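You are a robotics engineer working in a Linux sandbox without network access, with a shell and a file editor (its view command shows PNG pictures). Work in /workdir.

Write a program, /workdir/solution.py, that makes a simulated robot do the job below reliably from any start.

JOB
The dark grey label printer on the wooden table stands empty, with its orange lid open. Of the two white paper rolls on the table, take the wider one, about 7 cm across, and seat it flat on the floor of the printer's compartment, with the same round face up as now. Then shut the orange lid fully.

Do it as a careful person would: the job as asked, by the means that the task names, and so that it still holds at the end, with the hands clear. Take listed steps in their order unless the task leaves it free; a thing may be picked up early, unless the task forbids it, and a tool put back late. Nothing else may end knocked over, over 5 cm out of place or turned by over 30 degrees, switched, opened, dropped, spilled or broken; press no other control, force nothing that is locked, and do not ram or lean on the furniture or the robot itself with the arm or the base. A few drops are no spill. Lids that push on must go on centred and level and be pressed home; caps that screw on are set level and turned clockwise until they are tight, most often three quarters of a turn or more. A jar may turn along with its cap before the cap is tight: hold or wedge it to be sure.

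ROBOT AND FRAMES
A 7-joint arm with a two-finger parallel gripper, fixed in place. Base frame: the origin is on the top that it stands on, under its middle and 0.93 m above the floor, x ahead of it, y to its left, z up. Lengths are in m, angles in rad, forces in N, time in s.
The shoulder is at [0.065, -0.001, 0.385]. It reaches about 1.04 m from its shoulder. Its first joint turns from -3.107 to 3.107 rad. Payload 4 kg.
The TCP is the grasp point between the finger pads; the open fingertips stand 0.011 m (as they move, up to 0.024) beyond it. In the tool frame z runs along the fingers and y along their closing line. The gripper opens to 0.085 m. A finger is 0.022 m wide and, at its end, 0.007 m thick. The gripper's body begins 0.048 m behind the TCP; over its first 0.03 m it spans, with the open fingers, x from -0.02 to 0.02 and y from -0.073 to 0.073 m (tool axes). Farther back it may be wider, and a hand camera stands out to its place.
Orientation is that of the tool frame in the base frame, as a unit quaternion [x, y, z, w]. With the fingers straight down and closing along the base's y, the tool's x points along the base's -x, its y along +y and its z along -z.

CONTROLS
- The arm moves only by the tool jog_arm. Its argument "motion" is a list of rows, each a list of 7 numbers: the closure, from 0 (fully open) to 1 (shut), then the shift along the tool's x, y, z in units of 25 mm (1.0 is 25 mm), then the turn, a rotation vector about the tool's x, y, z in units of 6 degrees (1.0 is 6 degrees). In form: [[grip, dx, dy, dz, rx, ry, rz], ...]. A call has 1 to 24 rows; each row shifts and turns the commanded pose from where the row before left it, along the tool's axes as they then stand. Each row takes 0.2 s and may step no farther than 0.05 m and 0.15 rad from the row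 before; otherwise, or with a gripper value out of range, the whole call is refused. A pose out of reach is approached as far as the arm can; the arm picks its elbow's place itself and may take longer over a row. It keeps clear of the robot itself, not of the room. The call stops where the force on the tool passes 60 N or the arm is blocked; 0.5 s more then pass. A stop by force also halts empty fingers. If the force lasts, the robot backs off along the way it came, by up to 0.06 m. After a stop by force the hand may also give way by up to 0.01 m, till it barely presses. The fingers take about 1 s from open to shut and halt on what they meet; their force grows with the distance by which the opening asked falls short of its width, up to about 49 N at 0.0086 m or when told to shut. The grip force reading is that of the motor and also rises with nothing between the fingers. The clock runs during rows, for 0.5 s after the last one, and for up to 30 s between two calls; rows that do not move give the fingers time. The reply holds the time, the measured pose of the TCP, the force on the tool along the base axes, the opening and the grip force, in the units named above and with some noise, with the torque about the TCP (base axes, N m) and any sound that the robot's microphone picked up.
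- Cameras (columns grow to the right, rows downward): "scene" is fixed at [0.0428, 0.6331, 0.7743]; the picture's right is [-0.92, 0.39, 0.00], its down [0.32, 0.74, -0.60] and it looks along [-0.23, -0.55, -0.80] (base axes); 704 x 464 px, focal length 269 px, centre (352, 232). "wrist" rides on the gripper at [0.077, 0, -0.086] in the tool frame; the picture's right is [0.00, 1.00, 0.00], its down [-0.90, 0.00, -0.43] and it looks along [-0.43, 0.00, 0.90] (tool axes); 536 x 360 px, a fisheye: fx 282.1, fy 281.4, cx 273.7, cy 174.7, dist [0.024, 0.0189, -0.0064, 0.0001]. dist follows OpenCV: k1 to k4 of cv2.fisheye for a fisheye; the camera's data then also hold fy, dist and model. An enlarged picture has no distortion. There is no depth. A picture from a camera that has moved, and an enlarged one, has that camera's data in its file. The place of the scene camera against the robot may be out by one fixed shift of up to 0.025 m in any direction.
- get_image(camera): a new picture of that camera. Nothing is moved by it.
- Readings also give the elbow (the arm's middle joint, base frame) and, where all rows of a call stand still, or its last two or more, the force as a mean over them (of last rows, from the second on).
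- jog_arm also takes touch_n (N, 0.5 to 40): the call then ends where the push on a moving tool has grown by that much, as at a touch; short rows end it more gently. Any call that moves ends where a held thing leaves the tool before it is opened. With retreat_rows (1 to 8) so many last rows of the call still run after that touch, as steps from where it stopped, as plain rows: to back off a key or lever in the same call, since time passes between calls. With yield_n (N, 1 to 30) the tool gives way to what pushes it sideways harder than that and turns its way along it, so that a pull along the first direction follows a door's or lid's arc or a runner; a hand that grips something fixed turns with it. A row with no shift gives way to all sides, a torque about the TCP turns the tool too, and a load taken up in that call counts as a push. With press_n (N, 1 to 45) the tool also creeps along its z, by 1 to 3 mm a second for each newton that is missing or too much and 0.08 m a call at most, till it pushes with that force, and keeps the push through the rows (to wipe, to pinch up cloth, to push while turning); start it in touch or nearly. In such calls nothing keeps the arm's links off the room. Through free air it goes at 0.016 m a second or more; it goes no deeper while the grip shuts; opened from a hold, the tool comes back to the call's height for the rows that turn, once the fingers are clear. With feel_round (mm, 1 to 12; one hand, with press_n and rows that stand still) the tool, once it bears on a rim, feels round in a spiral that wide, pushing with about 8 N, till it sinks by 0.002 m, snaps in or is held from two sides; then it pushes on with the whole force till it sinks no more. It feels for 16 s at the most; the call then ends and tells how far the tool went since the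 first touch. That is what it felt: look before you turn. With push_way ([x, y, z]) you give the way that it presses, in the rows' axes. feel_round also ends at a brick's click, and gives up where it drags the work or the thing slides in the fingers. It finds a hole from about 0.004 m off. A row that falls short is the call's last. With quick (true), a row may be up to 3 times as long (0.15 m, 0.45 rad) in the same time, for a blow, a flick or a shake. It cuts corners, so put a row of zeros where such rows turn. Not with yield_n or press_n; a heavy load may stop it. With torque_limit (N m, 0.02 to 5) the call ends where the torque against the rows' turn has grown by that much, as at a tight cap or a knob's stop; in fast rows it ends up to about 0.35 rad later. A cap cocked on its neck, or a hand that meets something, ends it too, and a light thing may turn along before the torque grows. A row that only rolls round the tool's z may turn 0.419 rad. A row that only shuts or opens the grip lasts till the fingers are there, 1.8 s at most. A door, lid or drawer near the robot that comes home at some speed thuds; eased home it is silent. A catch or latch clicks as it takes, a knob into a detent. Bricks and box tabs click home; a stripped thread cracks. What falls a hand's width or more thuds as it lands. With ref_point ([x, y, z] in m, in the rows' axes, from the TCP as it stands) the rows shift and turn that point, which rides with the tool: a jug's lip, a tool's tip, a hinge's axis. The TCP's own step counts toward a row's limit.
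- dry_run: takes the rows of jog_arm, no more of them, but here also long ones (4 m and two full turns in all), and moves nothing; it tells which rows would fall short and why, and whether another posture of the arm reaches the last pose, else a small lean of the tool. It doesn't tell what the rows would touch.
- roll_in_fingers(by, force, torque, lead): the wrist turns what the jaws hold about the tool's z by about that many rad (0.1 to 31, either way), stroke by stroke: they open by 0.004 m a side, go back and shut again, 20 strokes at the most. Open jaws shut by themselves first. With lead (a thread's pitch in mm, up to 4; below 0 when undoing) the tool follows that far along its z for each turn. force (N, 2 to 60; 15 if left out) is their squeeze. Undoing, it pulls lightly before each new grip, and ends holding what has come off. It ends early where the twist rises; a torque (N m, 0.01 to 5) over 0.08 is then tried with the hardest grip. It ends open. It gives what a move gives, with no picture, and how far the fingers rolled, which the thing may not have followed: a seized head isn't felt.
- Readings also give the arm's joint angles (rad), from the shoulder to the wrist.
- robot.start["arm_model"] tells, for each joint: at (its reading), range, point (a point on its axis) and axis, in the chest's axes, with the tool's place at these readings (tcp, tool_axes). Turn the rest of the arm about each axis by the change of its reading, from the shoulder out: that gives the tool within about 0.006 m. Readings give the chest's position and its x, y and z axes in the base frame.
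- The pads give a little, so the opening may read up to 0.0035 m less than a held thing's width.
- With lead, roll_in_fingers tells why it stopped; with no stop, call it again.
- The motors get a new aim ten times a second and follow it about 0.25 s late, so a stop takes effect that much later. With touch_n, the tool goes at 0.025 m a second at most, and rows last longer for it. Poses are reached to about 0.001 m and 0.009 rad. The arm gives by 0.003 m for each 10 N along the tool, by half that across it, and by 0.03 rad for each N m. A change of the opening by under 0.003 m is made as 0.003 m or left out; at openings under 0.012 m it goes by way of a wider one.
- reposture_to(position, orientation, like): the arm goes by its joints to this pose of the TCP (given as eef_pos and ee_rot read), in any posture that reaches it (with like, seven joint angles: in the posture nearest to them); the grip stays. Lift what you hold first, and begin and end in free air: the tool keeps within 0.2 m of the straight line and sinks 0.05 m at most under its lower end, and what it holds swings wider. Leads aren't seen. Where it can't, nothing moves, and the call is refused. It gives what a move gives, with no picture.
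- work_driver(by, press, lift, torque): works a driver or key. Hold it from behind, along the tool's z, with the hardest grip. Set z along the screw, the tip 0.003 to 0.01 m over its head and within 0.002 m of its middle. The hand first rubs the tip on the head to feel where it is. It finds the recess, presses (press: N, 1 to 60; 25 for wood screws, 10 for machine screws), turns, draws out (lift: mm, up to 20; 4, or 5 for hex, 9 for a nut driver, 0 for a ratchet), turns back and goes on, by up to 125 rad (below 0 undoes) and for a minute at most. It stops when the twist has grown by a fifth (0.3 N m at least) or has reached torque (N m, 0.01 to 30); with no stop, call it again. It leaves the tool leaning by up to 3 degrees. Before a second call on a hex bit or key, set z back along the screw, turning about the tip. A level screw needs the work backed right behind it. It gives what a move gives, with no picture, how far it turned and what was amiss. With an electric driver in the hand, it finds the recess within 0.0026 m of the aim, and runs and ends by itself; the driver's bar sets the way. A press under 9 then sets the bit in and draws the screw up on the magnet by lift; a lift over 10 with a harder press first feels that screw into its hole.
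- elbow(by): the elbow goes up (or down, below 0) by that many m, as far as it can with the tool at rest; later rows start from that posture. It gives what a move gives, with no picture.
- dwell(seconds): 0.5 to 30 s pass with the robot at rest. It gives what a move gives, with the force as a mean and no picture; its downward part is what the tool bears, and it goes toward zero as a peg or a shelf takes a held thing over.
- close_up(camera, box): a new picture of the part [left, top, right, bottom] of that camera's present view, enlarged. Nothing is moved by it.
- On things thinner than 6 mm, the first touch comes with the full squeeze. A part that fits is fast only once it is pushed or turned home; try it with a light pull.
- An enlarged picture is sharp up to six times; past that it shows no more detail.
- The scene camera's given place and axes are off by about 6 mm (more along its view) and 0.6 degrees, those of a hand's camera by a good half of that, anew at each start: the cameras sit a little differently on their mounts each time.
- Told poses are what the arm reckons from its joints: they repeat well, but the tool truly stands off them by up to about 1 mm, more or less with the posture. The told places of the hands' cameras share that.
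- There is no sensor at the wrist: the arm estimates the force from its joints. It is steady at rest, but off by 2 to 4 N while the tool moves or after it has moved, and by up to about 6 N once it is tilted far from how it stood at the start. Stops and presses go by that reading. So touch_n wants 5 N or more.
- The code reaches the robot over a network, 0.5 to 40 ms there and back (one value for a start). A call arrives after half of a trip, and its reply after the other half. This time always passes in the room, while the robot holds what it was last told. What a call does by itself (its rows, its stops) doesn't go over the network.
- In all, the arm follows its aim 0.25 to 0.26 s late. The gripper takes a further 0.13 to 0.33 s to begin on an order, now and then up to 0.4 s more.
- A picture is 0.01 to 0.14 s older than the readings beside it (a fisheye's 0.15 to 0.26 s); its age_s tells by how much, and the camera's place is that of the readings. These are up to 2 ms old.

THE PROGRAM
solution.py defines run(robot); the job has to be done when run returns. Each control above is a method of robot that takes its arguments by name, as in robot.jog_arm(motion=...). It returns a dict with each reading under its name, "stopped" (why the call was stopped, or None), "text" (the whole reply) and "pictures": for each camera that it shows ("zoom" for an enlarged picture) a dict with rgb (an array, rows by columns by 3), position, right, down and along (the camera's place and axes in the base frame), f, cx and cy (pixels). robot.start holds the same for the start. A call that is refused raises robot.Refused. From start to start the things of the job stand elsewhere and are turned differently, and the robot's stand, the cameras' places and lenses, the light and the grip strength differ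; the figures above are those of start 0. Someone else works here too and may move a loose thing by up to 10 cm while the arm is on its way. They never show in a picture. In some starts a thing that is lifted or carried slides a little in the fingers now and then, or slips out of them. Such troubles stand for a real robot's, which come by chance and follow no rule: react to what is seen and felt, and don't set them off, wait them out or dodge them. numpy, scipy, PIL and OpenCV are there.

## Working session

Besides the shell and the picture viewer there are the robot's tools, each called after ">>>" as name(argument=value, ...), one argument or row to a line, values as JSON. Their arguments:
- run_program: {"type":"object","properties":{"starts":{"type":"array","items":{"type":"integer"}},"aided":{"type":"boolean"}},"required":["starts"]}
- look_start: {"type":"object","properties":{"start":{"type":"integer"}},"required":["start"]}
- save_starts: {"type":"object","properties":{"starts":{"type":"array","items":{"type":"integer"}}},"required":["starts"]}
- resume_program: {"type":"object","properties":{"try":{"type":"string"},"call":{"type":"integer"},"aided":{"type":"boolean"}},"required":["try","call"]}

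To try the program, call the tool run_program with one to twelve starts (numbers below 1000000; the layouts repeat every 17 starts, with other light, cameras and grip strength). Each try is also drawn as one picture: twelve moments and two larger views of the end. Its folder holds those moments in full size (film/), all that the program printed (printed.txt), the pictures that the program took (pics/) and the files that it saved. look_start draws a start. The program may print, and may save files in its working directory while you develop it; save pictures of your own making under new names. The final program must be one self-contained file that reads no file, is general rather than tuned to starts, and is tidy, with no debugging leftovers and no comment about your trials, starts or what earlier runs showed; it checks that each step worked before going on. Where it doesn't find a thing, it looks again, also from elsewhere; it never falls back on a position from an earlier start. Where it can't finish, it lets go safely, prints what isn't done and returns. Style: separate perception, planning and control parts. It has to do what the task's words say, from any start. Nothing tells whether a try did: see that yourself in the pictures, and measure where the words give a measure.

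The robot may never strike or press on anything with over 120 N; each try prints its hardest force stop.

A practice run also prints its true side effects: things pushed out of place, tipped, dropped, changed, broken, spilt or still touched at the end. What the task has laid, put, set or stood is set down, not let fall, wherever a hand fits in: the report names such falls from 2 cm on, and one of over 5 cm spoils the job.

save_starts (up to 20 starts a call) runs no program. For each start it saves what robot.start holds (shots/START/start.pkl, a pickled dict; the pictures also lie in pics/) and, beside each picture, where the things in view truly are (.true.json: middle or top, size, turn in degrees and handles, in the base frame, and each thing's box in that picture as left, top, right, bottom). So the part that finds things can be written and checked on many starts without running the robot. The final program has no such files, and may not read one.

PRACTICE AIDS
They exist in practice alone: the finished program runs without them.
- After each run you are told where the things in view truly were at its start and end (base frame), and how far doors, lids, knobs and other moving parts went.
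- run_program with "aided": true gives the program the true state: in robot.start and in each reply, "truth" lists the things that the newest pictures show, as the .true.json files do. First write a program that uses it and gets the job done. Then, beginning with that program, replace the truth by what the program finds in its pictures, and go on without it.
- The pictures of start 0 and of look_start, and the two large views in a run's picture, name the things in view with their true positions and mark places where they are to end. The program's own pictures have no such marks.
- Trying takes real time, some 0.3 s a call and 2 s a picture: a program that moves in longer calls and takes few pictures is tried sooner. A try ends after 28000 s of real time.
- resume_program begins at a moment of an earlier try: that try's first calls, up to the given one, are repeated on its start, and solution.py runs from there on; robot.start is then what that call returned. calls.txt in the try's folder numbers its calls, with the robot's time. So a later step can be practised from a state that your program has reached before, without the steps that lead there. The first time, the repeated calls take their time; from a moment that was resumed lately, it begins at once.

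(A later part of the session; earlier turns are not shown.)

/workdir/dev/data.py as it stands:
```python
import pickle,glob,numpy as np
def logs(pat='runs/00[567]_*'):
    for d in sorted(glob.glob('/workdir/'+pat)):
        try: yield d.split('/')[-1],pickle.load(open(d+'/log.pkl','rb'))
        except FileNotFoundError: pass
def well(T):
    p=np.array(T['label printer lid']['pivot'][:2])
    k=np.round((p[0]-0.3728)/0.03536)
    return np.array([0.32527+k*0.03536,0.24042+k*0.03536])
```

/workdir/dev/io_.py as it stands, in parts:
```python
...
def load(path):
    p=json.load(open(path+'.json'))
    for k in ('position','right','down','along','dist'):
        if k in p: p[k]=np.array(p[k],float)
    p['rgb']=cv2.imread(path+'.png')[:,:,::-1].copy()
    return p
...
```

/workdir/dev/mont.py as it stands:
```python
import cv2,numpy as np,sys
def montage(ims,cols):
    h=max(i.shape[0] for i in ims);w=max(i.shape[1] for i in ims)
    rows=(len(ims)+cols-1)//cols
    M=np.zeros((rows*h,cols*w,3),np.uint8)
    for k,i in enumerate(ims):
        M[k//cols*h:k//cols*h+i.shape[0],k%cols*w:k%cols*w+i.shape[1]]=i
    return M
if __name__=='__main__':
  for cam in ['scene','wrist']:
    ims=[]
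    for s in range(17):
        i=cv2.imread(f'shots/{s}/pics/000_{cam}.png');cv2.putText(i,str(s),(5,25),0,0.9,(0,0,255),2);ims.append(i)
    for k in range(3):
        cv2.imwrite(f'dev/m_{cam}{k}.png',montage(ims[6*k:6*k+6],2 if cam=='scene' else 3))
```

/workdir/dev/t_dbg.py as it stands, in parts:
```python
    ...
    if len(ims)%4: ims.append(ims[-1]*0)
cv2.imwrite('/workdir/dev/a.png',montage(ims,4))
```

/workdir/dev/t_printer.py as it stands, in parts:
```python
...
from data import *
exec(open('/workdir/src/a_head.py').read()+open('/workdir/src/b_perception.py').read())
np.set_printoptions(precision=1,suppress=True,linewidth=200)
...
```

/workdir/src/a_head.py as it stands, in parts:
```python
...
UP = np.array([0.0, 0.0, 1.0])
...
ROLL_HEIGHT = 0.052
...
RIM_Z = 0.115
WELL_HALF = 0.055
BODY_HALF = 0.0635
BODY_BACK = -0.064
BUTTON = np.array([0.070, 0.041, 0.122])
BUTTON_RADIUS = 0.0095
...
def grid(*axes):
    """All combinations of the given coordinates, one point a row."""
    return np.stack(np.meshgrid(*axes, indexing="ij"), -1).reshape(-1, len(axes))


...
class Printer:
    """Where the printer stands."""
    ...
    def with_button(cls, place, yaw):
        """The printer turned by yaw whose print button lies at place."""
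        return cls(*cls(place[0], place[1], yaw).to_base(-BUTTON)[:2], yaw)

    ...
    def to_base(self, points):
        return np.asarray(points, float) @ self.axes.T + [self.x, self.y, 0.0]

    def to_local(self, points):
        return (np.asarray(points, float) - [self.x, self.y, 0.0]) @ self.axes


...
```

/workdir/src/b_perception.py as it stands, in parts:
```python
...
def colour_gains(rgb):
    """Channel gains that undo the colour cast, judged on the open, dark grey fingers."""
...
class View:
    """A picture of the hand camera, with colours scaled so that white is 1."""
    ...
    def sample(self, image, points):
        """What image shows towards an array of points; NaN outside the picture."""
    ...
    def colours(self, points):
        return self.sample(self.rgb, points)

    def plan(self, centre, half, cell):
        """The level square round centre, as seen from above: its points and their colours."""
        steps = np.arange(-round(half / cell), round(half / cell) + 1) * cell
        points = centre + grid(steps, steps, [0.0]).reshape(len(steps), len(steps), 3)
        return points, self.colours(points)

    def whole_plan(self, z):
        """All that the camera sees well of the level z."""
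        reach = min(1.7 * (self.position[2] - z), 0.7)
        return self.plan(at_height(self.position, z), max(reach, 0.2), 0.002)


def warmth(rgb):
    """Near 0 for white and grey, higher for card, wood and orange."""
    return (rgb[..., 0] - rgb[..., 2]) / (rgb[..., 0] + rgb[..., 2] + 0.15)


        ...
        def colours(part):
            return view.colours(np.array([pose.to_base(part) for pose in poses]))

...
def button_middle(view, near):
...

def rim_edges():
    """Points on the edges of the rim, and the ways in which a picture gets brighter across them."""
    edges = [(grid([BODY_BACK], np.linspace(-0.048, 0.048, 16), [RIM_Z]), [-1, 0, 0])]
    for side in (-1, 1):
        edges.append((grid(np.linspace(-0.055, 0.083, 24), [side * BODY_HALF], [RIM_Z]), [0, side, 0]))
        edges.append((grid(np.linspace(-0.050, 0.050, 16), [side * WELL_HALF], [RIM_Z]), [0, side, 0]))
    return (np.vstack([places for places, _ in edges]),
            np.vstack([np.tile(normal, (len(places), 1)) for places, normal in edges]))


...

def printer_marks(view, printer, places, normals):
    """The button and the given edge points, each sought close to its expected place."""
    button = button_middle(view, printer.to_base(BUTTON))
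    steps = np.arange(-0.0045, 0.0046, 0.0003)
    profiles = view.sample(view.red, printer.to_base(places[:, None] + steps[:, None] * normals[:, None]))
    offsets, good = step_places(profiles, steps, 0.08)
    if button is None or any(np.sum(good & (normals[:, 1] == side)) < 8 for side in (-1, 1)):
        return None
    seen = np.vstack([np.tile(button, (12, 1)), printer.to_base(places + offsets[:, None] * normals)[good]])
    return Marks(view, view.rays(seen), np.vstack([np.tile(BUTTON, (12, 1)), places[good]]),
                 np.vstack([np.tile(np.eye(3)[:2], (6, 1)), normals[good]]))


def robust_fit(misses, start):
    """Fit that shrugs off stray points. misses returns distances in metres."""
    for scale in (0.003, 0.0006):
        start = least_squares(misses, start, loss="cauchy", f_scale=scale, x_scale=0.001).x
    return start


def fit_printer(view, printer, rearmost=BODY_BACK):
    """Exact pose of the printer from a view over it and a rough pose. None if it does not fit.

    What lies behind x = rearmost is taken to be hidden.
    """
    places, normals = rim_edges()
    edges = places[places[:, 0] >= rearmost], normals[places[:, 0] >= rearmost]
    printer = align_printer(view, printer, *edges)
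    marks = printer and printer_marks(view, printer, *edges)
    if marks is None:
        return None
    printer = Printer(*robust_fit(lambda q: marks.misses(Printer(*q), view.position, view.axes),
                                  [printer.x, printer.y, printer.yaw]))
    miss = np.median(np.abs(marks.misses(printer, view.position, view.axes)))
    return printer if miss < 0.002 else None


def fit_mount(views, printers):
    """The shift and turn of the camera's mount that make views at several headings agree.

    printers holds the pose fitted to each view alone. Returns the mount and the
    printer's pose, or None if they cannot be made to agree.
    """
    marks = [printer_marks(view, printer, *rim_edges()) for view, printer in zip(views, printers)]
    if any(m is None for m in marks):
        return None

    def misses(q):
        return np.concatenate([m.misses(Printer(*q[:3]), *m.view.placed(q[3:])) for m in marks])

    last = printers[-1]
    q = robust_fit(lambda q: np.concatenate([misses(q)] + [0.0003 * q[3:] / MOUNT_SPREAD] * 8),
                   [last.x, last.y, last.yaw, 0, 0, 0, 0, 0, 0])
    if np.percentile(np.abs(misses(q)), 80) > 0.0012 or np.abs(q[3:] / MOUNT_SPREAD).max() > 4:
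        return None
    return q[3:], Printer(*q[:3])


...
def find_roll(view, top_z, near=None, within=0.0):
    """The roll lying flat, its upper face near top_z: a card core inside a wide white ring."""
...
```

```bash
cd /workdir && python - <<'E'
s=open('src/a_head.py').read()
s=s.replace('''WELL_HALF = 0.055
BODY_HALF = 0.0635
BODY_BACK = -0.064
BUTTON = np.array([0.070, 0.041, 0.122])''','''EDGE_Z = 0.113
WELL_HALF = 0.056
BODY_HALF = 0.0648
BODY_BACK = -0.0643
BUTTON = np.array([0.072, 0.040, 0.122])''')
open('src/a_head.py','w').write(s)
s=open('src/b_perception.py').read()
old=s[s.index('def rim_edges('):s.index('def printer_marks(')]
new='''def rim_edges(rearmost=BODY_BACK):
    """Points on the rim's edges ahead of x = rearmost, and the ways in which they get brighter."""
    edges = [(grid([BODY_BACK], np.linspace(-0.048, 0.048, 16), [EDGE_Z]), [-1, 0, 0])]
    for side in (-1, 1):
        edges.append((grid(np.linspace(-0.055, 0.083, 24), [side * BODY_HALF], [EDGE_Z]), [0, side, 0]))
        edges.append((grid(np.linspace(-0.050, 0.050, 16), [side * WELL_HALF], [EDGE_Z]), [0, side, 0]))
    places = np.vstack([places for places, _ in edges])
    normals = np.vstack([np.tile(normal, (len(places), 1)) for places, normal in edges])
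    return places[places[:, 0] >= rearmost], normals[places[:, 0] >= rearmost]


def align_printer(view, printer, places, normals):
    """The pose near a rough one that keeps the button where it is seen and suits the edges best."""
    button = button_middle(view, printer.to_base(BUTTON))
    if button is None:
        return None
    shifts = grid(*[np.linspace(-0.005, 0.005, 11)] * 2, [0.0])
    best, best_score = None, 0.0
    for turn, size in grid(np.radians(np.linspace(-8, 8, 17)), [0.975, 1.0, 1.025]):
        pose = Printer.with_button(button, printer.yaw + turn)
        inner, outer = (view.sample(view.red, pose.to_base(places * [size, size, 1] + step * normals) + shifts[:, None])
                        for step in (-0.0015, 0.0015))
        score = np.sqrt(np.maximum(np.nan_to_num(outer - inner), 0)).sum(1)
        if score.max() > best_score:
            dx, dy, _ = shifts[score.argmax()]
            best, best_score = Printer(pose.x + dx, pose.y + dy, pose.yaw), score.max()
    return best


'''
s=s.replace(old,new)
old=s[s.index('    places, normals = rim_edges()\n'):s.index('def fit_mount(')]
new='''    edges = rim_edges(rearmost)
    printer = align_printer(view, printer, *edges)
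    marks = printer and printer_marks(view, printer, *edges)
    if marks is None:
        return None

    def misses(q):
        return marks.misses(Printer(*q[:3]), view.position + q[3] * UP, view.axes)

    q = robust_fit(misses, [printer.x, printer.y, printer.yaw, 0.0])
    return Printer(*q[:3]) if np.percentile(np.abs(misses(q)), 70) < 0.001 and abs(q[3]) < 0.015 else None


'''
s=s.replace(old,new)
open('src/b_perception.py','w').write(s)
E
time python dev/t_printer.py
cat > dev/t_roll.py <<'E'
import sys,time;sys.path.insert(0,'/workdir/dev')
from data import *
exec(open('/workdir/src/a_head.py').read()+open('/workdir/src/b_perception.py').read())
np.set_printoptions(precision=1,suppress=True,linewidth=200)
mounts=pickle.load(open('/workdir/dev/mounts.pkl','rb'))
for n,L in logs('runs/00[56]_*'):
    g=colour_gains(L[0][1]['rgb']);m=mounts.get(n,np.zeros(6));out=[]
    for e in L:
        if e[0] in('ajar','shut','shut_near'): continue
        v=View(e[1],g,m);T=e[2]['label roll'];c=np.array(T['centre'])+UP*ROLL_HEIGHT/2
        r=find_roll(v,c[2])
        if r is None:
            vis=np.isfinite(v.colours(c[None])).all()
            out.append(e[0]+(':NONE' if vis else ':-'))
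        else: out.append('%s:%s x%.2f'%(e[0],(r.seen-c)[:2]*1000,r.scale))
    print(n,' '.join(out))
E
time python dev/t_roll.py
```

```text
005_start0 start (1.0 -4.1 1.0) survey (3.1 -3.5 1.0) cal50 (0.3 -2.7 -1.0)>(0.9 -3.8 0.3) cal-50 (-0.8 -1.6 1.0)>(-1.4 -1.4 0.1) cal0 (-0.1 -4.2 1.0)>(-0.8 -3.1 0.0)
    mount [-2.2 -2.1  1.3  0.8  2.2  1.3] (0.8 -1.6 0.1) over(0.6 -1.6 0.1) seated(0.6 -1.6 0.1) seated_high(1.3 -1.6 0.1)
005_start2 start None survey (-2.0 3.1 -1.0) cal50 (-3.2 1.1 -1.0)>(-2.4 -0.3 0.2) cal-50 (-1.0 3.2 1.0)>(-1.2 4.3 0.0) cal0 (-1.7 1.0 1.0)>(-2.8 2.4 0.0)
    mount [ 0.3 -2.3 -1.1  1.5  1.5  0.5] (0.1 1.5 0.1) over(0.3 1.3 0.1) seated(-0.0 1.4 0.0) seated_high(0.2 1.9 0.1)
005_start7 start None survey (0.5 -0.9 -1.0) cal50 (-2.9 0.2 -1.0)>(-2.4 -0.0 -0.3) cal-50 (2.2 4.0 1.0)>(1.3 2.6 -0.3) cal0 (-2.3 4.1 -1.0)>(-1.5 2.3 -0.4)
    mount [ 1.8 -5.1  5.6 -1.7  2.   0.6] (0.8 -0.1 -0.3) overNone
006_start18 start (0.3 0.2 1.0) survey (1.4 1.3 1.0) cal50 (-0.6 -0.3 1.0)>(-1.6 1.5 -0.4) cal-50 (1.3 0.3 1.0)>(0.2 1.9 -0.4) cal0 (0.7 0.6 1.0)>(-0.8 2.3 -0.6)
    mount [ 0.4 -0.9  0.4 -1.1  2.4  1. ] (-0.5 1.0 -0.5) over(-1.4 0.8 -0.5) lost(-0.1 0.2 -0.4)
006_start21 start None survey None survey (0.6 1.1 3.0) cal50 (-5.4 -0.2 1.0)>(-6.2 0.8 0.2) cal-50 (3.5 2.4 1.0)>(3.1 4.4 0.1) cal0 (-1.5 2.9 1.0)>(-2.7 4.7 0.1)
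    mount [ 5.4 -0.4 -3.   2.4  2.3  0.5] (-0.2 -1.3 0.1) over(-0.2 -1.3 0.1) lost(-0.5 -1.7 0.2)
006_start22 start None survey (-1.5 -0.9 1.0) cal50 (-2.2 0.6 -1.0)>(-1.4 -1.1 0.3) cal-50 (-0.6 0.8 -1.0)>(0.3 1.3 0.2) cal0 (-1.5 1.7 -1.0)>(-1.6 0.8 0.2)
    mount [ 1.4  1.2 -5.5  1.3 -0.4 -0.1] (0.3 -0.7 0.2) over(-0.2 -0.6 0.2) lost(-0.1 -1.0 0.3)
006_start23 start (1.5 3.0 1.0) survey (3.8 0.7 3.0) cal50 (0.2 3.5 -1.0)>(0.5 2.8 -0.1) cal-50 (2.1 0.4 1.0)>(1.3 0.8 -0.0) cal0 (2.2 0.5 1.0)>(1.2 1.7 -0.2)
    mount [-0.9  0.2  1.8 -1.2  3.6  1.6] (0.0 1.6 -0.1) over(-0.6 1.4 -0.2) lost(0.6 0.8 -0.1)
006_start24 start (-7.9 -4.3 1.0) survey (-2.6 -2.5 3.0) cal50 (-3.8 -2.8 1.0)>(-4.6 -1.9 0.2) cal-50 (0.2 -2.3 3.0)>(-1.9 2.7 0.2) cal0 (-4.6 1.5 -1.0)>(-4.6 1.0 0.1)
    mount [ 0.8 -0.1 -4.4  3.6  3.2  1.2] (-1.4 -0.7 0.1) over(-1.2 -0.7 0.1) seated(-1.3 -0.9 0.1) seated_high(-1.5 -0.9 0.2)
006_start25 start (-7.5 3.3 -3.0) survey None cal50 (2.0 5.2 -1.0)>(2.6 4.1 0.1) cal-50 (3.9 -5.8 1.0)>(3.5 -2.3 -0.0) cal0 (4.2 0.8 -1.0)>(4.2 0.8 -0.1)
    mount [-1.8  6.1 -2.2  1.5  7.   2.7] (0.3 0.6 -0.0) overNone lostNone
006_start30 start (-2.2 -3.3 1.0) survey (-2.8 0.4 1.0) cal50 (-1.7 -3.8 1.0)>(-2.7 -2.3 -0.1) cal-50 (-1.3 1.2 1.0)>(-2.1 3.4 -0.2) cal0 (-2.2 -1.1 1.0)>(-3.8 0.8 -0.2)
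    mount [-0.5 -1.9 -3.3  2.   3.1  1.4] (-0.0 0.4 -0.2) over(0.0 0.2 -0.3) lost(0.2 -0.3 -0.2)
006_start31 start None survey None cal50 (-2.4 -0.9 1.0)>(-3.1 1.1 -0.2) cal-50 (1.5 1.2 1.0)>(0.5 1.5 -0.4) cal0 (-0.8 2.9 -1.0)>(-1.8 2.3 -0.4)
    mount [ 2.3 -0.3  3.4  5.7  0.2 -0.2] (-1.2 -0.1 -0.3) over(-0.8 -0.4 -0.3) seated(-1.6 -0.1 -0.3) seated_high(-1.4 -0.3 -0.3)
005_start0 start:[-1.5  0.4] x0.86 survey:[0.6 0.7] x0.89 cal50:[0.2 1.1] x0.91 cal-50:[ 448.5 -460.2] x0.71 cal0:[0.6 1.7] x0.93 roll_high:[0.3 1.3] x0.96 roll_low:[-0.3  0.9] x0.96 roll_low:[-0.3  0.8] x0.96 roll_at:[-0.1  1.1] x0.96 gripped:[0.1 1.7] x0.96 lifted:[-0.1  1.6] x0.96 over:[0.6 1.6] x0.97 inside:[0.1 3.1] x0.96 released:[0.2 2.3] x0.96 seated:[0.2 2.1] x0.96 seated_high:[-0.1  2.4] x0.95
005_start2 start:[-2.3 -0.3] x0.81 survey:[-176.3 -621.1] x0.83 cal50:[-1.5 -0.8] x0.86 cal-50:[ 328.  -427.8] x0.73 cal0:[-1.7 -0.9] x0.89 roll_high:[-1.1 -0.8] x0.94 roll_low:[-1.4 -0.7] x0.95 roll_at:[-2.1 -0.1] x0.95 gripped:[-2.4  0. ] x0.96 lifted:[-3.   0.3] x0.95 over:[-1.8  0.3] x0.95 inside:[-2.3  0.7] x0.95 released:[-2.1  0.2] x0.96 seated:[-1.4 -0. ] x0.95 seated_high:[-1.8 -0.3] x0.91
005_start7 start:[ 2.2 -1.6] x0.84 survey:[-0.1 -0.3] x0.85 cal50:[ 0.3 -0.1] x0.90 cal-50:[ 390.6 -422.9] x0.70 cal0:[-0.  -0.5] x0.91 roll_high:[-0.2 -1. ] x0.92 roll_low:[-0.3  0.3] x0.92 roll_at:[-0.1 -0.2] x0.92 gripped:[-0.2 -0.1] x0.92 lifted:[-0.5 -1.6] x0.90 over:[ 2.3 -0.9] x0.87
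006_start18 start:[-1.1 -1.7] x0.88 survey:[-2.6 -1.4] x0.86 cal50:[  16.4 -587.3] x0.99 cal-50:[ 258.6 -498.8] x0.74 cal0:[ 0.4 -2.4] x0.91 roll_high:[ 0.3 -0.9] x0.95 roll_low:[ 0.6 -1.5] x0.97 roll_low:[-0.1 -0.8] x0.96 roll_at:[-0.1 -0.8] x0.97 gripped:[ 0.1 -1.1] x0.96 lifted:[-1.4 -2. ] x0.94 over:- lost:[ 1.7 -1.9] x0.93
006_start21 start:[0.7 0.4] x0.89 survey:[-183.7 -610.7] x0.79 survey:[1.  1.1] x0.90 cal50:[0.5 0.5] x0.92 cal-50:[ 323.1 -411. ] x0.85 cal0:[0.4 1. ] x0.92 roll_high:[1.5 0.4] x0.96 roll_low:[1.4 0.4] x0.97 roll_low:[1.1 1. ] x0.96 roll_at:[0.6 1.1] x0.96 gripped:[1.1 1. ] x0.97 lifted:[ 3.5 -2.1] x1.00 over:[0.5 1. ] x0.96 lost:[1. 1.] x0.95
006_start22 start:[-3.3  0.4] x0.82 survey:[-1.7  2.1] x0.87 cal50:[ -89.7 -666.4] x0.98 cal-50:[ 154.7 -575.7] x0.77 cal0:[ -90.3 -662.5] x1.06 roll_high:[-0.7  0.3] x0.94 roll_low:[0.1 0.5] x0.95 roll_at:[0.1 0.6] x0.94 gripped:[-0.2 -1.3] x1.00 lifted:[0.4 1.7] x0.94 over:- lost:[-1.7  1.8] x0.89
006_start23 start:[-3.6 -2.2] x0.86 survey:[-2.7 -2. ] x0.84 cal50:[-1.6 -2.9] x0.93 cal-50:[ 343.6 -565.7] x0.78 cal0:[-1.2 -1.7] x0.93 roll_high:[-1.3 -0.8] x0.94 roll_low:[-0.8 -1. ] x0.96 roll_at:[-0.5 -1.2] x0.98 gripped:[-0.5 -1.3] x0.97 lifted:[-1.9 -1.5] x0.94 over:[ -22.7 -221.6] x1.08 lost:[ 284.9 -613.1] x0.75
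006_start24 start:[-0.1 -0.8] x0.91 survey:[-103.9 -631.6] x0.83 cal50:[ 0.5 -0.4] x0.93 cal-50:[ 400.2 -421.7] x0.71 cal0:[ 0.6 -0.3] x0.94 roll_high:[ 1.3 -0.4] x0.96 roll_low:[-8.3 12.1] x0.96 roll_low:[1.5 0.1] x0.96 roll_at:[1.8 0.1] x0.97 gripped:[ 1.6 -0.6] x0.97 lifted:[1.9 0.3] x0.97 over:[ 0.8 -0. ] x0.98 inside:[-0.2  0.6] x0.97 released:[1.1 0.8] x0.97 seated:[1.4 0.5] x0.96 seated_high:[1.7 0.1] x0.95
006_start25 start:[-1.5 -3.4] x0.83 survey:[  -8.1 -357.9] x1.02 cal50:[-1.5 -1.8] x0.87 cal-50:[ 249.7 -663. ] x0.83 cal0:[   9.1 -532.6] x0.75 roll_high:[-0.6 -0.7] x0.94 roll_low:[-1.9 -0.7] x0.94 roll_at:[-2.2 -0.4] x0.95 gripped:[-2.6 -0.7] x0.94 lifted:[-0.7 -0.2] x0.94 over:- lost:[-225.8 -862.1] x0.93
006_start30 start:[-390.8 -766.9] x0.81 survey:[-1.6 -0.8] x0.90 cal50:[-132.5 -646.1] x0.95 cal-50:[ 107.5 -555.2] x0.71 cal0:[-0.8 -2.1] x0.90 roll_high:[-0.6 -0.6] x0.95 roll_low:[-0.7 -0.1] x0.96 roll_at:[ 0.1 -0.7] x0.97 gripped:[-1.9  0.3] x0.96 lifted:[-1.   0.1] x0.94 over:- lost:[-0.3 -0.7] x0.92
006_start31 start:[ -79.2 -667.5] x0.85 survey:[-167.5 -120. ] x1.10 cal50:[ 1.7 -1.6] x0.90 cal-50:[  27.3 -441.6] x0.77 cal0:[ 2.1 -1. ] x0.94 roll_high:[ 1.3 -1. ] x0.94 roll_low:[ 1.1 -0.9] x0.96 roll_at:[ 1.1 -0.6] x0.97 gripped:[0.2 0.1] x0.96 lifted:[-0.1 -0.3] x0.96 over:[ 0.5 -0.1] x0.96 inside:[ 0.4 -0.7] x0.97 released:[ 0.3 -0.1] x0.97 seated:[ 0.6 -0.2] x0.93 seated_high:[ 0.7 -0.1] x0.92
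real	0m5.692s
user	0m5.599s
sys	0m0.296s

real	0m18.130s
user	0m17.726s
sys	0m0.727s
```

```bash
cd /workdir && cat > dev/t_roll2.py <<'E'
import sys,time;sys.path.insert(0,'/workdir/dev')
from data import *
from mont import montage
exec(open('/workdir/src/a_head.py').read()+open('/workdir/src/b_perception.py').read())
mounts=pickle.load(open('/workdir/dev/mounts.pkl','rb'))
bad=[];good=[]
def tile(v,c,txt):
    im=np.nan_to_num(v.plan(c,0.06,0.0008)[1])[:,:,::-1];im=(im*255).astype(np.uint8).copy()
    cv2.putText(im,txt,(2,10),0,.35,(0,0,255),1);return im
for n,L in logs('runs/00[56]_*'):
    g=colour_gains(L[0][1]['rgb']);m=mounts.get(n,np.zeros(6));out=[]
    for e in L:
        if e[0] not in('start','survey','cal50','cal-50','cal0','lost','over'): continue
        v=View(e[1],g,m);T=e[2]['label roll'];c=np.array(T['centre'])+UP*ROLL_HEIGHT/2
        r=find_roll(v,c[2])
        if r is not None and np.linalg.norm(r.seen-c)>0.01: bad.append(tile(v,r.seen,n[9:]+e[0]))
        if e[0] in('start','survey','cal50','cal0') and np.isfinite(v.colours(c[None])).all(): good.append(tile(v,c,n[9:]+e[0]))
bad+=[bad[0]*0]*(-len(bad)%11)
cv2.imwrite('/workdir/dev/a.png',montage(bad+good,11))
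E
python dev/t_roll2.py
```

```text
(no output)
```

View /workdir/dev/a.png

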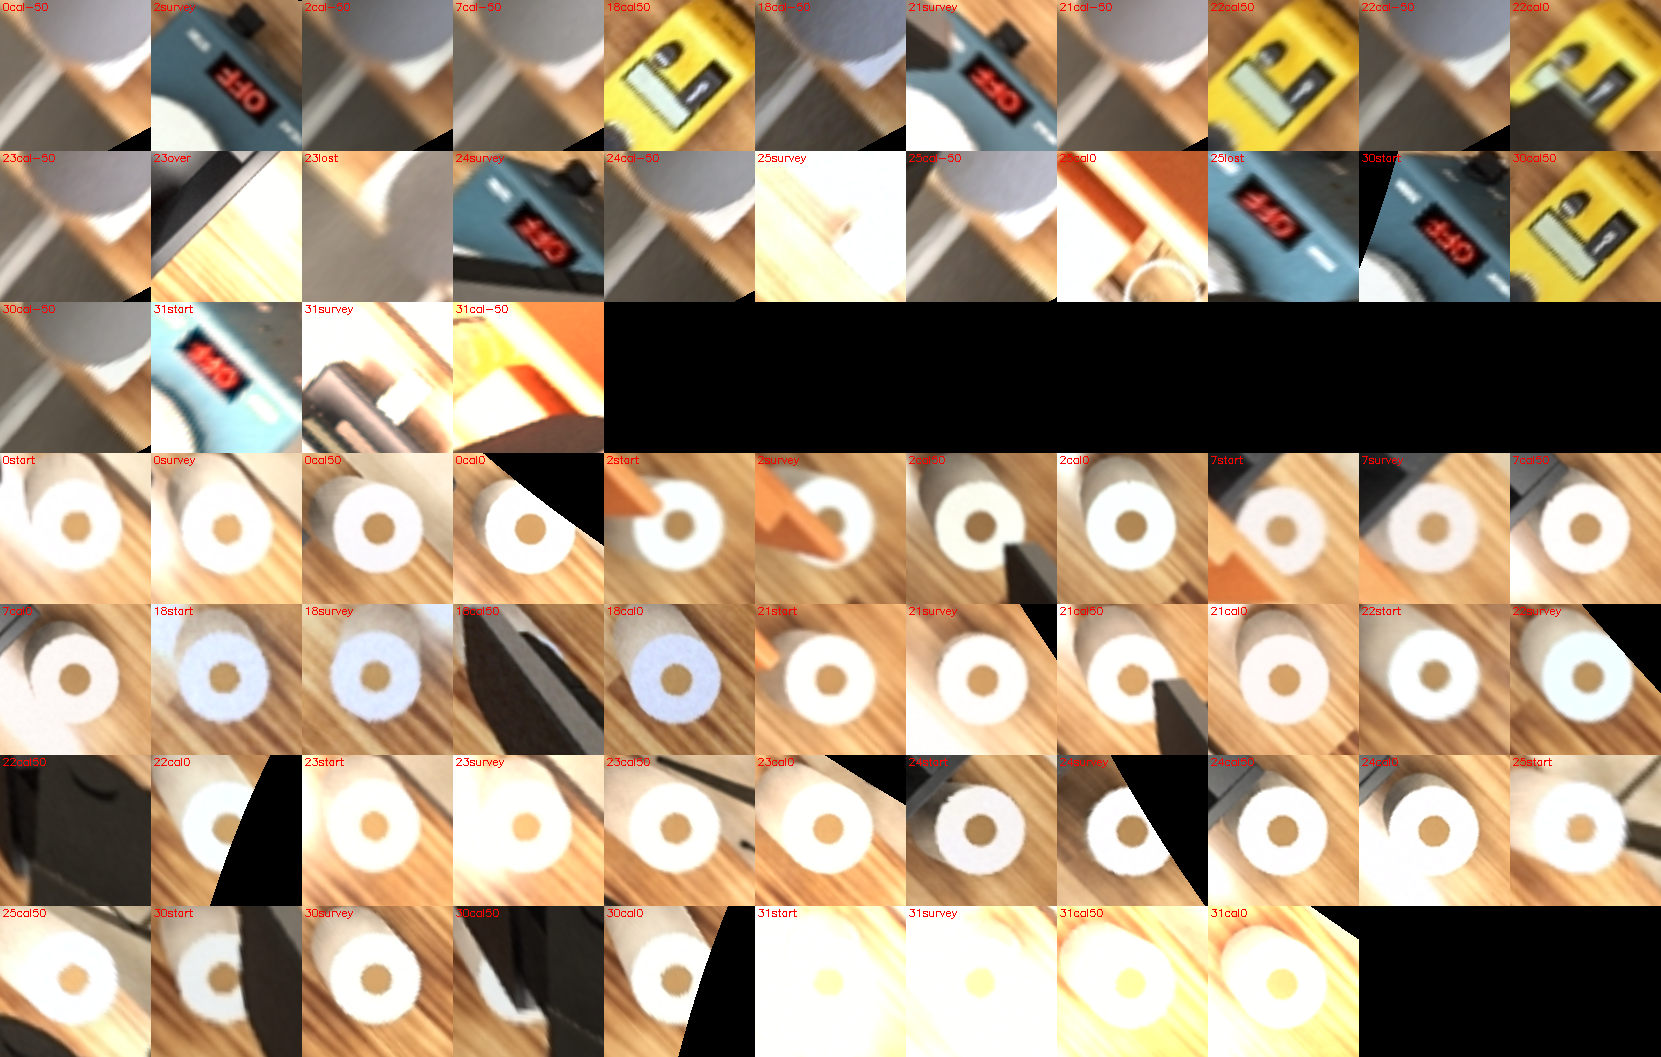

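```bash
cd /workdir && cat > dev/t_ncc.py <<'E'
import sys,time,json;sys.path.insert(0,'/workdir/dev')
from data import *
exec(open('/workdir/src/a_head.py').read()+open('/workdir/src/b_perception.py').read())
mounts=pickle.load(open('/workdir/dev/mounts.pkl','rb'))
def ncc(v,z,outer):
    points,rgb=v.whole_plan(z)
    blue=np.nan_to_num(v.sample(v.picture['rgb'][...,2].astype(np.float32)/255,points))
    x,y=np.meshgrid(*[np.arange(-16,17)*0.002]*2);r=np.hypot(x,y)
    def mean(image, mask): return cv2.filter2D(image, -1, (mask / mask.sum()).astype(np.float32), borderType=cv2.BORDER_CONSTANT)
    core=r<0.0095;ring=(r>0.017)&(r<outer)
    mc,mr=mean(blue,core),mean(blue,ring)
    sp=np.sqrt(np.maximum(mean(blue**2,core)-mc**2,0)+np.maximum(mean(blue**2,ring)-mr**2,0))
    warm=np.nan_to_num(warmth(rgb))
    wc=mean(warm,core)-mean(warm,ring)
    sc=(mr-mc)/(sp+0.03)*(wc>0.02)
    return points,sc,mr,mc,wc,mean(warm,ring)
from collections import defaultdict
D=defaultdict(list)
def one(n,tag,v,c):
    points,sc,mr,mc,wc,wr=ncc(v,c[2],0.031)
    d=np.linalg.norm(points-c,axis=-1)
    vis=np.isfinite(v.colours(c[None])).all() and (d<0.01).any()
    if vis:
        k=np.unravel_index(np.where(d<0.012,sc,-9).argmax(),sc.shape);D[tag].append((round(float(sc[k]),1),n,round(float(mr[k]),2),round(float(mc[k]),2),round(float(wc[k]),2),round(float(wr[k]),2)))
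    k=np.unravel_index(np.where(d>0.03,sc,-9).argmax(),sc.shape);D['false'].append((-round(float(sc[k]),1),n+tag,round(float(mr[k]),2),round(float(mc[k]),2),round(float(wc[k]),2),round(float(wr[k]),2)))
for n,L in logs('runs/00[567]_*'):
    g=colour_gains(L[0][1]['rgb']);m=mounts.get(n,np.zeros(6));out=[]
    for e in L:
        if e[0] in('ajar','shut','shut_near'): continue
        one(n[2:3]+n[9:],e[0],View(e[1],g,m),np.array(e[2]['label roll']['centre'])+UP*ROLL_HEIGHT/2)
for k,v in D.items():
    v.sort();print(k,[x[0] for x in v][:30]);print('      ',v[:5])
E
time python dev/t_ncc.py
```

```text
start [1.0, 3.4, 4.0, 5.6, 8.9, 10.2, 11.4, 11.4, 12.0, 14.3, 14.9]
       [(1.0, '630', 0.65, 0.33, 0.24, 0.03), (3.4, '52', 0.93, 0.36, 0.25, 0.02), (4.0, '57', 0.9, 0.44, 0.22, 0.03), (5.6, '631', 1.0, 0.76, 0.13, 0.0), (8.9, '625', 0.99, 0.44, 0.26, -0.0)]
false [-13.5, -2.8, -2.8, -2.5, -2.2, -2.1, -2.0, -2.0, -2.0, -2.0, -1.9, -1.9, -1.9, -1.9, -1.9, -1.9, -1.8, -1.8, -1.8, -1.8, -1.8, -1.8, -1.8, -1.8, -1.8, -1.8, -1.8, -1.8, -1.8, -1.8]
       [(-13.5, '721roll_high', 0.97, 0.39, 0.3, -0.0), (-2.8, '631gripped', 0.77, 0.29, 0.17, 0.12), (-2.8, '631roll_at', 0.73, 0.26, 0.14, 0.15), (-2.5, '57roll_high', 0.44, 0.14, 0.28, 0.32), (-2.2, '631roll_low', 0.68, 0.25, 0.14, 0.18)]
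survey [1.0, 1.1, 6.9, 9.2, 9.5, 10.4, 10.6, 13.2, 14.1, 15.2]
       [(1.0, '52', 0.71, 0.36, 0.15, 0.16), (1.1, '624', 0.81, 0.36, 0.29, 0.0), (6.9, '631', 1.0, 0.73, 0.15, 0.0), (9.2, '57', 0.92, 0.43, 0.24, 0.02), (9.5, '623', 1.0, 0.53, 0.28, 0.0)]
cal50 [-0.0, 0.6, 0.7, 1.9, 5.4, 8.5, 8.8, 13.5, 15.0, 16.0, 16.6]
       [(-0.0, '622', 0.11, 0.13, 0.0, 0.09), (0.6, '618', 0.16, 0.08, 0.03, 0.12), (0.7, '630', 0.39, 0.1, 0.03, 0.07), (1.9, '621', 0.92, 0.44, 0.28, 0.01), (5.4, '52', 0.86, 0.27, 0.27, 0.02)]
cal0 [0.6, 1.1, 2.3, 9.3, 10.2, 13.7, 13.7, 15.2, 15.3, 16.9]
       [(0.6, '622', 0.4, 0.08, 0.05, 0.01), (1.1, '630', 0.87, 0.46, 0.25, 0.0), (2.3, '50', 0.97, 0.45, 0.28, 0.0), (9.3, '631', 1.0, 0.6, 0.22, 0.0), (10.2, '618', 0.69, 0.26, 0.35, -0.08)]
roll_high [0.7, 5.4, 7.3, 10.0, 10.5, 11.0, 11.1, 11.3, 11.4, 11.4, 11.9, 12.4, 14.2, 15.1, 15.2, 15.5, 15.5, 15.6, 15.9, 16.6, 16.9, 17.1, 17.2]
       [(0.7, '721', 0.64, 0.48, 0.09, 0.17), (5.4, '718', 0.69, 0.24, 0.28, -0.04), (7.3, '631', 1.0, 0.71, 0.15, 0.0), (10.0, '718', 0.71, 0.27, 0.27, -0.04), (10.5, '723', 1.0, 0.59, 0.23, 0.0)]
roll_low [1.3, 1.5, 1.7, 3.8, 4.4, 4.6, 4.6, 4.7, 4.7, 4.8, 4.9, 5.0, 5.1, 5.4, 6.4, 7.2, 7.3, 8.5, 10.7, 10.8, 11.0, 11.5, 14.0, 14.6, 15.4]
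       [(1.3, '630', 0.8, 0.35, 0.27, 0.02), (1.5, '624', 0.82, 0.29, 0.2, 0.02), (1.7, '622', 0.83, 0.34, 0.28, 0.01), (3.8, '621', 0.81, 0.21, 0.27, 0.05), (4.4, '721', 0.91, 0.36, 0.29, 0.01)]
roll_at [0.6, 0.6, 0.9, 2.5, 2.7, 2.9, 4.0, 4.1, 4.5, 6.2, 14.9]
       [(0.6, '625', 0.68, 0.4, 0.31, -0.0), (0.6, '630', 0.62, 0.34, 0.24, 0.06), (0.9, '622', 0.52, 0.22, 0.02, 0.11), (2.5, '618', 0.66, 0.22, 0.3, -0.02), (2.7, '52', 0.77, 0.25, 0.28, 0.02)]
gripped [0.6, 0.7, 0.9, 1.4, 1.5, 1.8, 2.1, 2.1, 2.2, 2.4, 2.7, 3.0, 3.3, 3.5, 3.7, 3.7, 3.8, 3.9, 5.4, 14.8]
       [(0.6, '625', 0.68, 0.4, 0.3, -0.0), (0.7, '630', 0.62, 0.31, 0.26, 0.04), (0.9, '622', 0.56, 0.24, 0.21, 0.05), (1.4, '718', 0.48, 0.16, 0.26, -0.03), (1.5, '721', 0.62, 0.2, 0.22, 0.05)]
lifted [1.4, 1.6, 2.2, 2.3, 3.6, 4.1, 4.6, 7.5, 8.6, 10.0, 11.0, 12.0, 12.2, 14.7, 14.8, 15.1, 15.1, 15.2, 16.6, 16.6]
       [(1.4, '721', 0.63, 0.21, 0.22, 0.04), (1.6, '723', 0.79, 0.38, 0.23, 0.03), (2.2, '718', 0.59, 0.22, 0.28, -0.04), (2.3, '52', 0.81, 0.29, 0.26, 0.03), (3.6, '631', 0.99, 0.65, 0.19, 0.01)]
over [2.2, 2.2, 2.3, 3.4, 12.3, 18.7]
       [(2.2, '52', 0.78, 0.31, 0.27, 0.02), (2.2, '624', 0.82, 0.33, 0.27, 0.03), (2.3, '50', 0.82, 0.34, 0.27, 0.03), (3.4, '631', 0.97, 0.64, 0.19, 0.02), (12.3, '57', 0.96, 0.43, 0.26, 0.02)]
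inside [2.0, 2.1, 2.3, 3.5]
       [(2.0, '624', 0.63, 0.26, 0.26, 0.06), (2.1, '50', 0.71, 0.26, 0.25, 0.05), (2.3, '52', 0.74, 0.3, 0.26, 0.04), (3.5, '631', 0.95, 0.57, 0.22, 0.03)]
released [2.2, 2.4, 2.8, 4.1]
       [(2.2, '624', 0.71, 0.3, 0.26, 0.06), (2.4, '50', 0.72, 0.31, 0.25, 0.06), (2.8, '52', 0.74, 0.3, 0.26, 0.04), (4.1, '631', 0.96, 0.57, 0.23, 0.02)]
seated [4.6, 5.1, 5.8, 8.0]
       [(4.6, '631', 1.0, 0.81, 0.09, 0.0), (5.1, '624', 0.95, 0.4, 0.3, 0.02), (5.8, '50', 0.95, 0.42, 0.29, 0.01), (8.0, '52', 0.98, 0.42, 0.29, 0.0)]
seated_high [5.1, 5.9, 5.9, 6.3]
       [(5.1, '624', 0.96, 0.4, 0.29, 0.01), (5.9, '50', 0.97, 0.46, 0.28, 0.01), (5.9, '52', 0.96, 0.35, 0.29, 0.01), (6.3, '631', 1.0, 0.75, 0.13, 0.0)]
lost [3.7, 10.6, 13.8, 15.0]
       [(3.7, '621', 0.99, 0.43, 0.29, 0.0), (10.6, '618', 0.7, 0.25, 0.35, -0.08), (13.8, '622', 1.0, 0.41, 0.28, -0.0), (15.0, '630', 1.0, 0.42, 0.29, 0.0)]
cal-50 [0.5, 0.6]
       [(0.5, '621', 0.41, 0.13, 0.07, 0.02), (0.6, '624', 0.38, 0.05, 0.02, 0.02)]
carried [1.5, 2.2, 15.1, 15.7, 16.0]
       [(1.5, '723', 0.79, 0.38, 0.23, 0.03), (2.2, '718', 0.63, 0.24, 0.27, -0.04), (15.1, '721', 1.0, 0.47, 0.29, 0.0), (15.7, '721', 0.96, 0.4, 0.3, -0.01), (16.0, '721', 1.0, 0.42, 0.29, -0.0)]
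real	0m14.168s
user	0m13.973s
sys	0m0.655s
```

```bash
cd /workdir && python - <<'E'
s=open('dev/t_ncc.py').read()
s=s.replace("    sc=(mr-mc)/(sp+0.03)*(wc>0.02)\n","""    sw=np.sqrt(np.maximum(mean(warm**2,core)-mean(warm,core)**2,0)+np.maximum(mean(warm**2,ring)-mean(warm,ring)**2,0))
    sc=wc/(sw+0.015)*(mc<0.9*mr)*(np.abs(mean(warm,ring))<0.15)*(mr>0.3)
""")
open('dev/t_ncc2.py','w').write(s)
E
time python dev/t_ncc2.py
```

```text
start [2.5, 3.2, 3.2, 5.2, 5.6, 6.0, 8.5, 8.6, 10.2, 11.5, 13.5]
       [(2.5, '52', 0.93, 0.36, 0.25, 0.02), (3.2, '57', 0.89, 0.43, 0.22, 0.04), (3.2, '630', 0.63, 0.32, 0.25, 0.03), (5.2, '625', 0.99, 0.44, 0.26, -0.0), (5.6, '631', 1.0, 0.76, 0.13, 0.0)]
false [-13.7, -3.8, -3.4, -3.3, -3.1, -2.9, -2.8, -2.8, -2.6, -2.6, -2.5, -2.4, -2.4, -2.4, -2.3, -2.3, -2.3, -2.3, -2.3, -2.2, -2.2, -2.2, -2.2, -2.2, -2.2, -2.2, -2.1, -2.1, -2.1, -2.1]
       [(-13.7, '721roll_high', 0.97, 0.39, 0.3, -0.0), (-3.8, '50cal0', 0.3, 0.16, 0.53, -0.07), (-3.4, '623survey', 0.36, 0.19, 0.55, -0.06), (-3.3, '631survey', 0.46, 0.27, 0.5, -0.02), (-3.1, '631seated_high', 0.33, 0.2, 0.51, -0.0)]
survey [0.3, 6.4, 7.0, 7.8, 8.3, 9.4, 9.6, 10.4, 13.2, 14.4]
       [(0.3, '52', 0.73, 0.47, 0.06, 0.15), (6.4, '57', 0.92, 0.43, 0.24, 0.02), (7.0, '631', 1.0, 0.73, 0.15, 0.0), (7.8, '50', 1.0, 0.48, 0.28, 0.0), (8.3, '622', 0.94, 0.34, 0.3, -0.02)]
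cal50 [-0.0, 0.0, 0.4, 5.2, 6.0, 8.8, 9.4, 10.2, 11.9, 15.2, 15.6]
       [(-0.0, '618', 0.18, 0.23, -0.02, 0.1), (0.0, '622', 0.11, 0.13, 0.0, 0.09), (0.4, '630', 0.38, 0.09, 0.03, 0.07), (5.2, '621', 0.9, 0.43, 0.29, 0.02), (6.0, '625', 0.99, 0.48, 0.26, -0.0)]
cal0 [4.4, 8.7, 9.5, 12.5, 12.8, 12.9, 13.7, 14.0, 15.3, 16.3]
       [(4.4, '622', 0.62, 0.4, 0.26, -0.0), (8.7, '630', 0.78, 0.42, 0.28, 0.0), (9.5, '631', 1.0, 0.6, 0.22, 0.0), (12.5, '57', 0.93, 0.37, 0.27, 0.02), (12.8, '618', 0.69, 0.26, 0.35, -0.08)]
roll_high [-0.0, 7.4, 10.5, 10.5, 10.7, 10.8, 11.2, 11.7, 11.8, 12.5, 13.2, 13.2, 13.3, 14.8, 14.9, 15.1, 15.1, 15.1, 15.6, 15.8, 15.9, 16.0, 16.9]
       [(-0.0, '721', 0.49, 0.5, -0.0, 0.26), (7.4, '631', 1.0, 0.71, 0.15, 0.0), (10.5, '718', 0.82, 0.31, 0.26, -0.03), (10.5, '718', 0.84, 0.32, 0.26, -0.04), (10.7, '718', 0.71, 0.27, 0.27, -0.04)]
roll_low [1.9, 4.1, 4.4, 5.9, 6.4, 6.7, 7.3, 7.6, 7.9, 7.9, 8.3, 8.3, 8.5, 10.2, 10.6, 10.7, 10.9, 11.2, 11.2, 11.8, 12.0, 12.6, 13.1, 15.6, 16.3]
       [(1.9, '624', 0.81, 0.28, 0.21, 0.02), (4.1, '630', 0.77, 0.34, 0.28, 0.03), (4.4, '622', 0.82, 0.33, 0.29, 0.01), (5.9, '621', 0.81, 0.2, 0.27, 0.06), (6.4, '631', 1.0, 0.73, 0.14, 0.0)]
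roll_at [2.2, 3.1, 5.9, 5.9, 6.0, 6.3, 6.5, 7.3, 9.4, 13.3, 15.5]
       [(2.2, '622', 0.59, 0.31, 0.22, 0.06), (3.1, '630', 0.62, 0.34, 0.24, 0.06), (5.9, '621', 0.84, 0.31, 0.28, 0.04), (5.9, '631', 1.0, 0.58, 0.24, 0.0), (6.0, '623', 0.95, 0.46, 0.27, 0.02)]
gripped [3.3, 3.4, 5.0, 5.2, 5.6, 5.6, 5.9, 5.9, 6.1, 6.6, 6.6, 6.7, 6.8, 6.8, 6.9, 8.6, 8.6, 9.1, 12.9, 15.7]
       [(3.3, '622', 0.59, 0.28, 0.25, 0.05), (3.4, '630', 0.58, 0.3, 0.26, 0.05), (5.0, '631', 1.0, 0.59, 0.24, 0.0), (5.2, '621', 0.84, 0.31, 0.28, 0.04), (5.6, '623', 0.92, 0.45, 0.26, 0.03)]
lifted [3.4, 5.0, 5.0, 6.1, 6.5, 6.5, 8.9, 10.9, 11.0, 11.0, 11.8, 12.6, 12.9, 13.3, 14.3, 14.8, 14.9, 15.6, 15.6, 16.8]
       [(3.4, '631', 0.99, 0.65, 0.19, 0.01), (5.0, '721', 0.68, 0.26, 0.24, 0.04), (5.0, '723', 0.78, 0.36, 0.23, 0.03), (6.1, '52', 0.8, 0.28, 0.26, 0.03), (6.5, '50', 0.89, 0.31, 0.25, 0.03)]
over [3.5, 5.7, 6.0, 6.1, 9.5, 17.7]
       [(3.5, '631', 0.97, 0.64, 0.19, 0.02), (5.7, '50', 0.82, 0.34, 0.27, 0.03), (6.0, '52', 0.78, 0.3, 0.27, 0.03), (6.1, '624', 0.8, 0.31, 0.28, 0.03), (9.5, '57', 0.96, 0.43, 0.26, 0.02)]
inside [3.9, 5.7, 6.2, 6.6]
       [(3.9, '631', 0.95, 0.57, 0.22, 0.03), (5.7, '50', 0.71, 0.3, 0.25, 0.05), (6.2, '52', 0.74, 0.3, 0.26, 0.04), (6.6, '624', 0.63, 0.25, 0.26, 0.06)]
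released [4.6, 6.3, 7.0, 7.9]
       [(4.6, '631', 0.96, 0.57, 0.23, 0.02), (6.3, '624', 0.71, 0.3, 0.26, 0.06), (7.0, '50', 0.72, 0.31, 0.25, 0.06), (7.9, '52', 0.74, 0.29, 0.26, 0.04)]
seated [4.6, 6.8, 7.6, 9.6]
       [(4.6, '631', 1.0, 0.81, 0.09, 0.0), (6.8, '624', 0.95, 0.4, 0.3, 0.02), (7.6, '50', 0.95, 0.42, 0.29, 0.01), (9.6, '52', 0.98, 0.42, 0.29, 0.0)]
seated_high [6.3, 6.9, 7.0, 8.0]
       [(6.3, '631', 1.0, 0.75, 0.13, 0.0), (6.9, '624', 0.96, 0.4, 0.29, 0.01), (7.0, '50', 0.97, 0.46, 0.28, 0.01), (8.0, '52', 0.95, 0.35, 0.3, 0.01)]
lost [8.9, 11.2, 14.1, 17.4]
       [(8.9, '622', 1.0, 0.41, 0.28, -0.0), (11.2, '630', 1.0, 0.42, 0.29, 0.0), (14.1, '618', 0.7, 0.25, 0.35, -0.08), (17.4, '621', 0.93, 0.4, 0.31, 0.0)]
cal-50 [2.7, 15.1]
       [(2.7, '624', 0.58, 0.35, 0.27, 0.0), (15.1, '621', 0.61, 0.44, 0.31, 0.0)]
carried [5.1, 9.4, 15.5, 15.6, 16.2]
       [(5.1, '723', 0.78, 0.36, 0.23, 0.03), (9.4, '718', 0.62, 0.23, 0.28, -0.04), (15.5, '721', 1.0, 0.42, 0.29, -0.0), (15.6, '721', 1.0, 0.47, 0.29, 0.0), (16.2, '721', 0.96, 0.4, 0.3, -0.01)]
real	0m20.390s
user	0m19.992s
sys	0m0.856s
```

```bash
cd /workdir && cat > dev/t_lay.py <<'E'
import json,numpy as np,pickle,glob
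exec(open('/workdir/src/a_head.py').read())
np.set_printoptions(precision=3,suppress=True,linewidth=200)
for s in range(17):
    T={}
    for f in glob.glob(f'shots/{s}/pics/*.true.json'):
        j=json.load(open(f))
        for t in (j if isinstance(j,list) else j.get('things',j.get('truth',[]))): T[t['name']]=t
    if s==0: print(json.dumps(T)[:1800])
    p=np.array(T['label printer lid']['pivot'][:2]);k=np.round((p[0]-0.3728)/0.03536)
    P=Printer(0.32527+k*0.03536,0.24042+k*0.03536,np.radians(135))
    r=np.array(T['label roll']['centre']) if 'label roll' in T else np.zeros(3)
    print(s,'roll',r[:2],'loc',P.to_local(r)[:2],'d',round(np.hypot(r[0]-.06,r[1]),3),'az',round(np.degrees(np.arctan2(r[1],r[0]))),[(n,P.to_local(t['centre'])[:2]) for n,t in T.items() if 'printer' not in n and n!='label roll' and 'centre' in t])
Z=[]
for d in glob.glob('shots/*/start.pkl'):
    st=pickle.load(open(d,'rb'));p=st['eef_pos'];Z.append([np.hypot(p[0],p[1]),np.degrees(np.arctan2(p[1],p[0])),p[2],*st['joint angles']])
Z=np.array(Z);print(Z.min(0),Z.max(0),sep='\n');print(np.sort(Z[:,1]).round())
E
python dev/t_lay.py
```

```text
{"label roll": {"name": "label roll", "centre": [0.353, 0.464, 0.026], "size": [0.072, 0.072, 0.052], "yaw": 103.0, "tilt": 0, "foot_top_z": [0.0, 0.052], "box": [181, 408, 225, 449]}, "label printer roll well": {"name": "label printer roll well", "top": [0.361, 0.276, 0.05], "size": [0.1, 0.1], "yaw": -135.0}, "label printer lid": {"name": "label printer lid", "centre": [0.403, 0.234, 0.182], "handles": [[0.407, 0.229, 0.238]], "moves": "turns", "axis": [0.71, 0.71, 0.0], "pivot": [0.408, 0.228, 0.118], "now": 79.8, "shut_open": [0.0, 100.0], "box": [96, 286, 171, 355]}, "label printer print button": {"name": "label printer print button", "centre": [0.281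, 0.298, 0.121], "handles": [[0.281, 0.298, 0.124]], "moves": "slides", "axis": [0.0, 0.0, -1.0], "now": -0.0, "shut_open": [0.0, 0.003], "box": [206, 329, 215, 337]}}
0 roll [0.353 0.464] loc [ 0.138 -0.128] d 0.549 az 53 []
1 roll [0.471 0.424] loc [ 0.027 -0.283] d 0.591 az 42 [('till roll', array([-0.11, -0.2 ])), ('glass beaker', array([-0.26,  0.02])), ('blotter strip', array([-0.368, -0.255])), ('blotter stand', array([-0.18, -0.35]))]
2 roll [0.441 0.389] loc [ 0.023 -0.187] d 0.545 az 41 [('glass beaker', array([-0.26,  0.02])), ('mixing beaker', array([-0.25,  0.16]))]
3 roll [0.418 0.415] loc [ 0.058 -0.239] d 0.548 az 45 []
4 roll [0.445 0.378] loc [ 0.013 -0.182] d 0.54 az 40 [('till roll', array([-0.11, -0.2 ]))]
5 roll [0.618 0.542] loc [ 0.006 -0.42 ] d 0.778 az 41 []
6 roll [0.42  0.529] loc [ 0.137 -0.271] d 0.64 az 52 [('glass beaker', array([-0.24, -0.2 ])), ('balance tare button', array([-0.372, -0.026])), ('mixing beaker', array([-0.25,  0.16])), ('balance power switch', array([-0.371, -0.135])), ('refractometer power switch', array([-0.413,  0.098])), ('refractometer read button', array([-0.414,  0.138])), ('blotter strip', array([-0.366, -0.265])), ('balance', array([-0.44, -0.08]))]
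7 roll [0.372 0.386] loc [ 0.07  -0.136] d 0.496 az 46 [('mixing beaker', array([-0.25,  0.16])), ('glass beaker', array([-0.26,  0.02]))]
8 roll [0.552 0.66 ] loc [ 0.136 -0.407] d 0.823 az 50 []
9 roll [0.438 0.474] loc [ 0.085 -0.245] d 0.606 az 47 [('till roll', array([-0.11, -0.2 ]))]
10 roll [0.431 0.448] loc [ 0.072 -0.222] d 0.582 az 46 [('till roll', array([-0.11, -0.2 ])), ('glass beaker', array([-0.24, -0.2 ]))]
11 roll [0.534 0.424] loc [-0.018 -0.277] d 0.636 az 38 []
12 roll [0.475 0.43 ] loc [ 0.028 -0.29 ] d 0.598 az 42 [('glass beaker', array([-0.24, -0.2 ])), ('balance tare button', array([-0.371, -0.026])), ('mixing beaker', array([-0.25,  0.16])), ('balance power switch', array([-0.371, -0.134])), ('refractometer power switch', array([-0.414,  0.098])), ('refractometer read button', array([-0.414,  0.138])), ('blotter strip', array([-0.366, -0.245]))]
13 roll [0.659 0.518] loc [-0.04  -0.432] d 0.792 az 38 [('glass beaker', array([-0.25, -0.09])), ('mixing beaker', array([-0.25,  0.16])), ('balance tare button', array([-0.372, -0.026]))]
14 roll [0.375 0.442] loc [ 0.107 -0.178] d 0.543 az 50 [('mixing beaker', array([-0.25,  0.16])), ('stirrer heat dial', array([-0.255,  0.3  ]))]
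15 roll [0.606 0.477] loc [-0.031 -0.366] d 0.725 az 38 [('glass beaker', array([-0.24, -0.2 ])), ('till roll', array([-0.11, -0.2 ])), ('mixing beaker', array([-0.25,  0.16]))]
16 roll [0.354 0.418] loc [ 0.105 -0.146] d 0.511 az 50 [('till roll', array([-0.11, -0.2 ]))]
[ 0.375 -5.732  0.37  -0.85  -0.738 -1.644  1.183 -0.045  1.225  1.511]
[ 0.578 81.967  0.479  2.234  0.714  1.517  1.702  0.738  1.747  2.665]
[-6. -0.  2.  5.  6.  6.  7.  7. 14. 15. 18. 24. 24. 24. 24. 27. 28. 28. 32. 38. 38. 39. 40. 43. 44. 46. 48. 49. 49. 52. 53. 54. 55. 56. 60. 60. 61. 61. 63. 65. 66. 66. 67. 67. 68. 69. 70. 71. 73.
 74. 74. 74. 76. 80. 81. 82. 82.]
```

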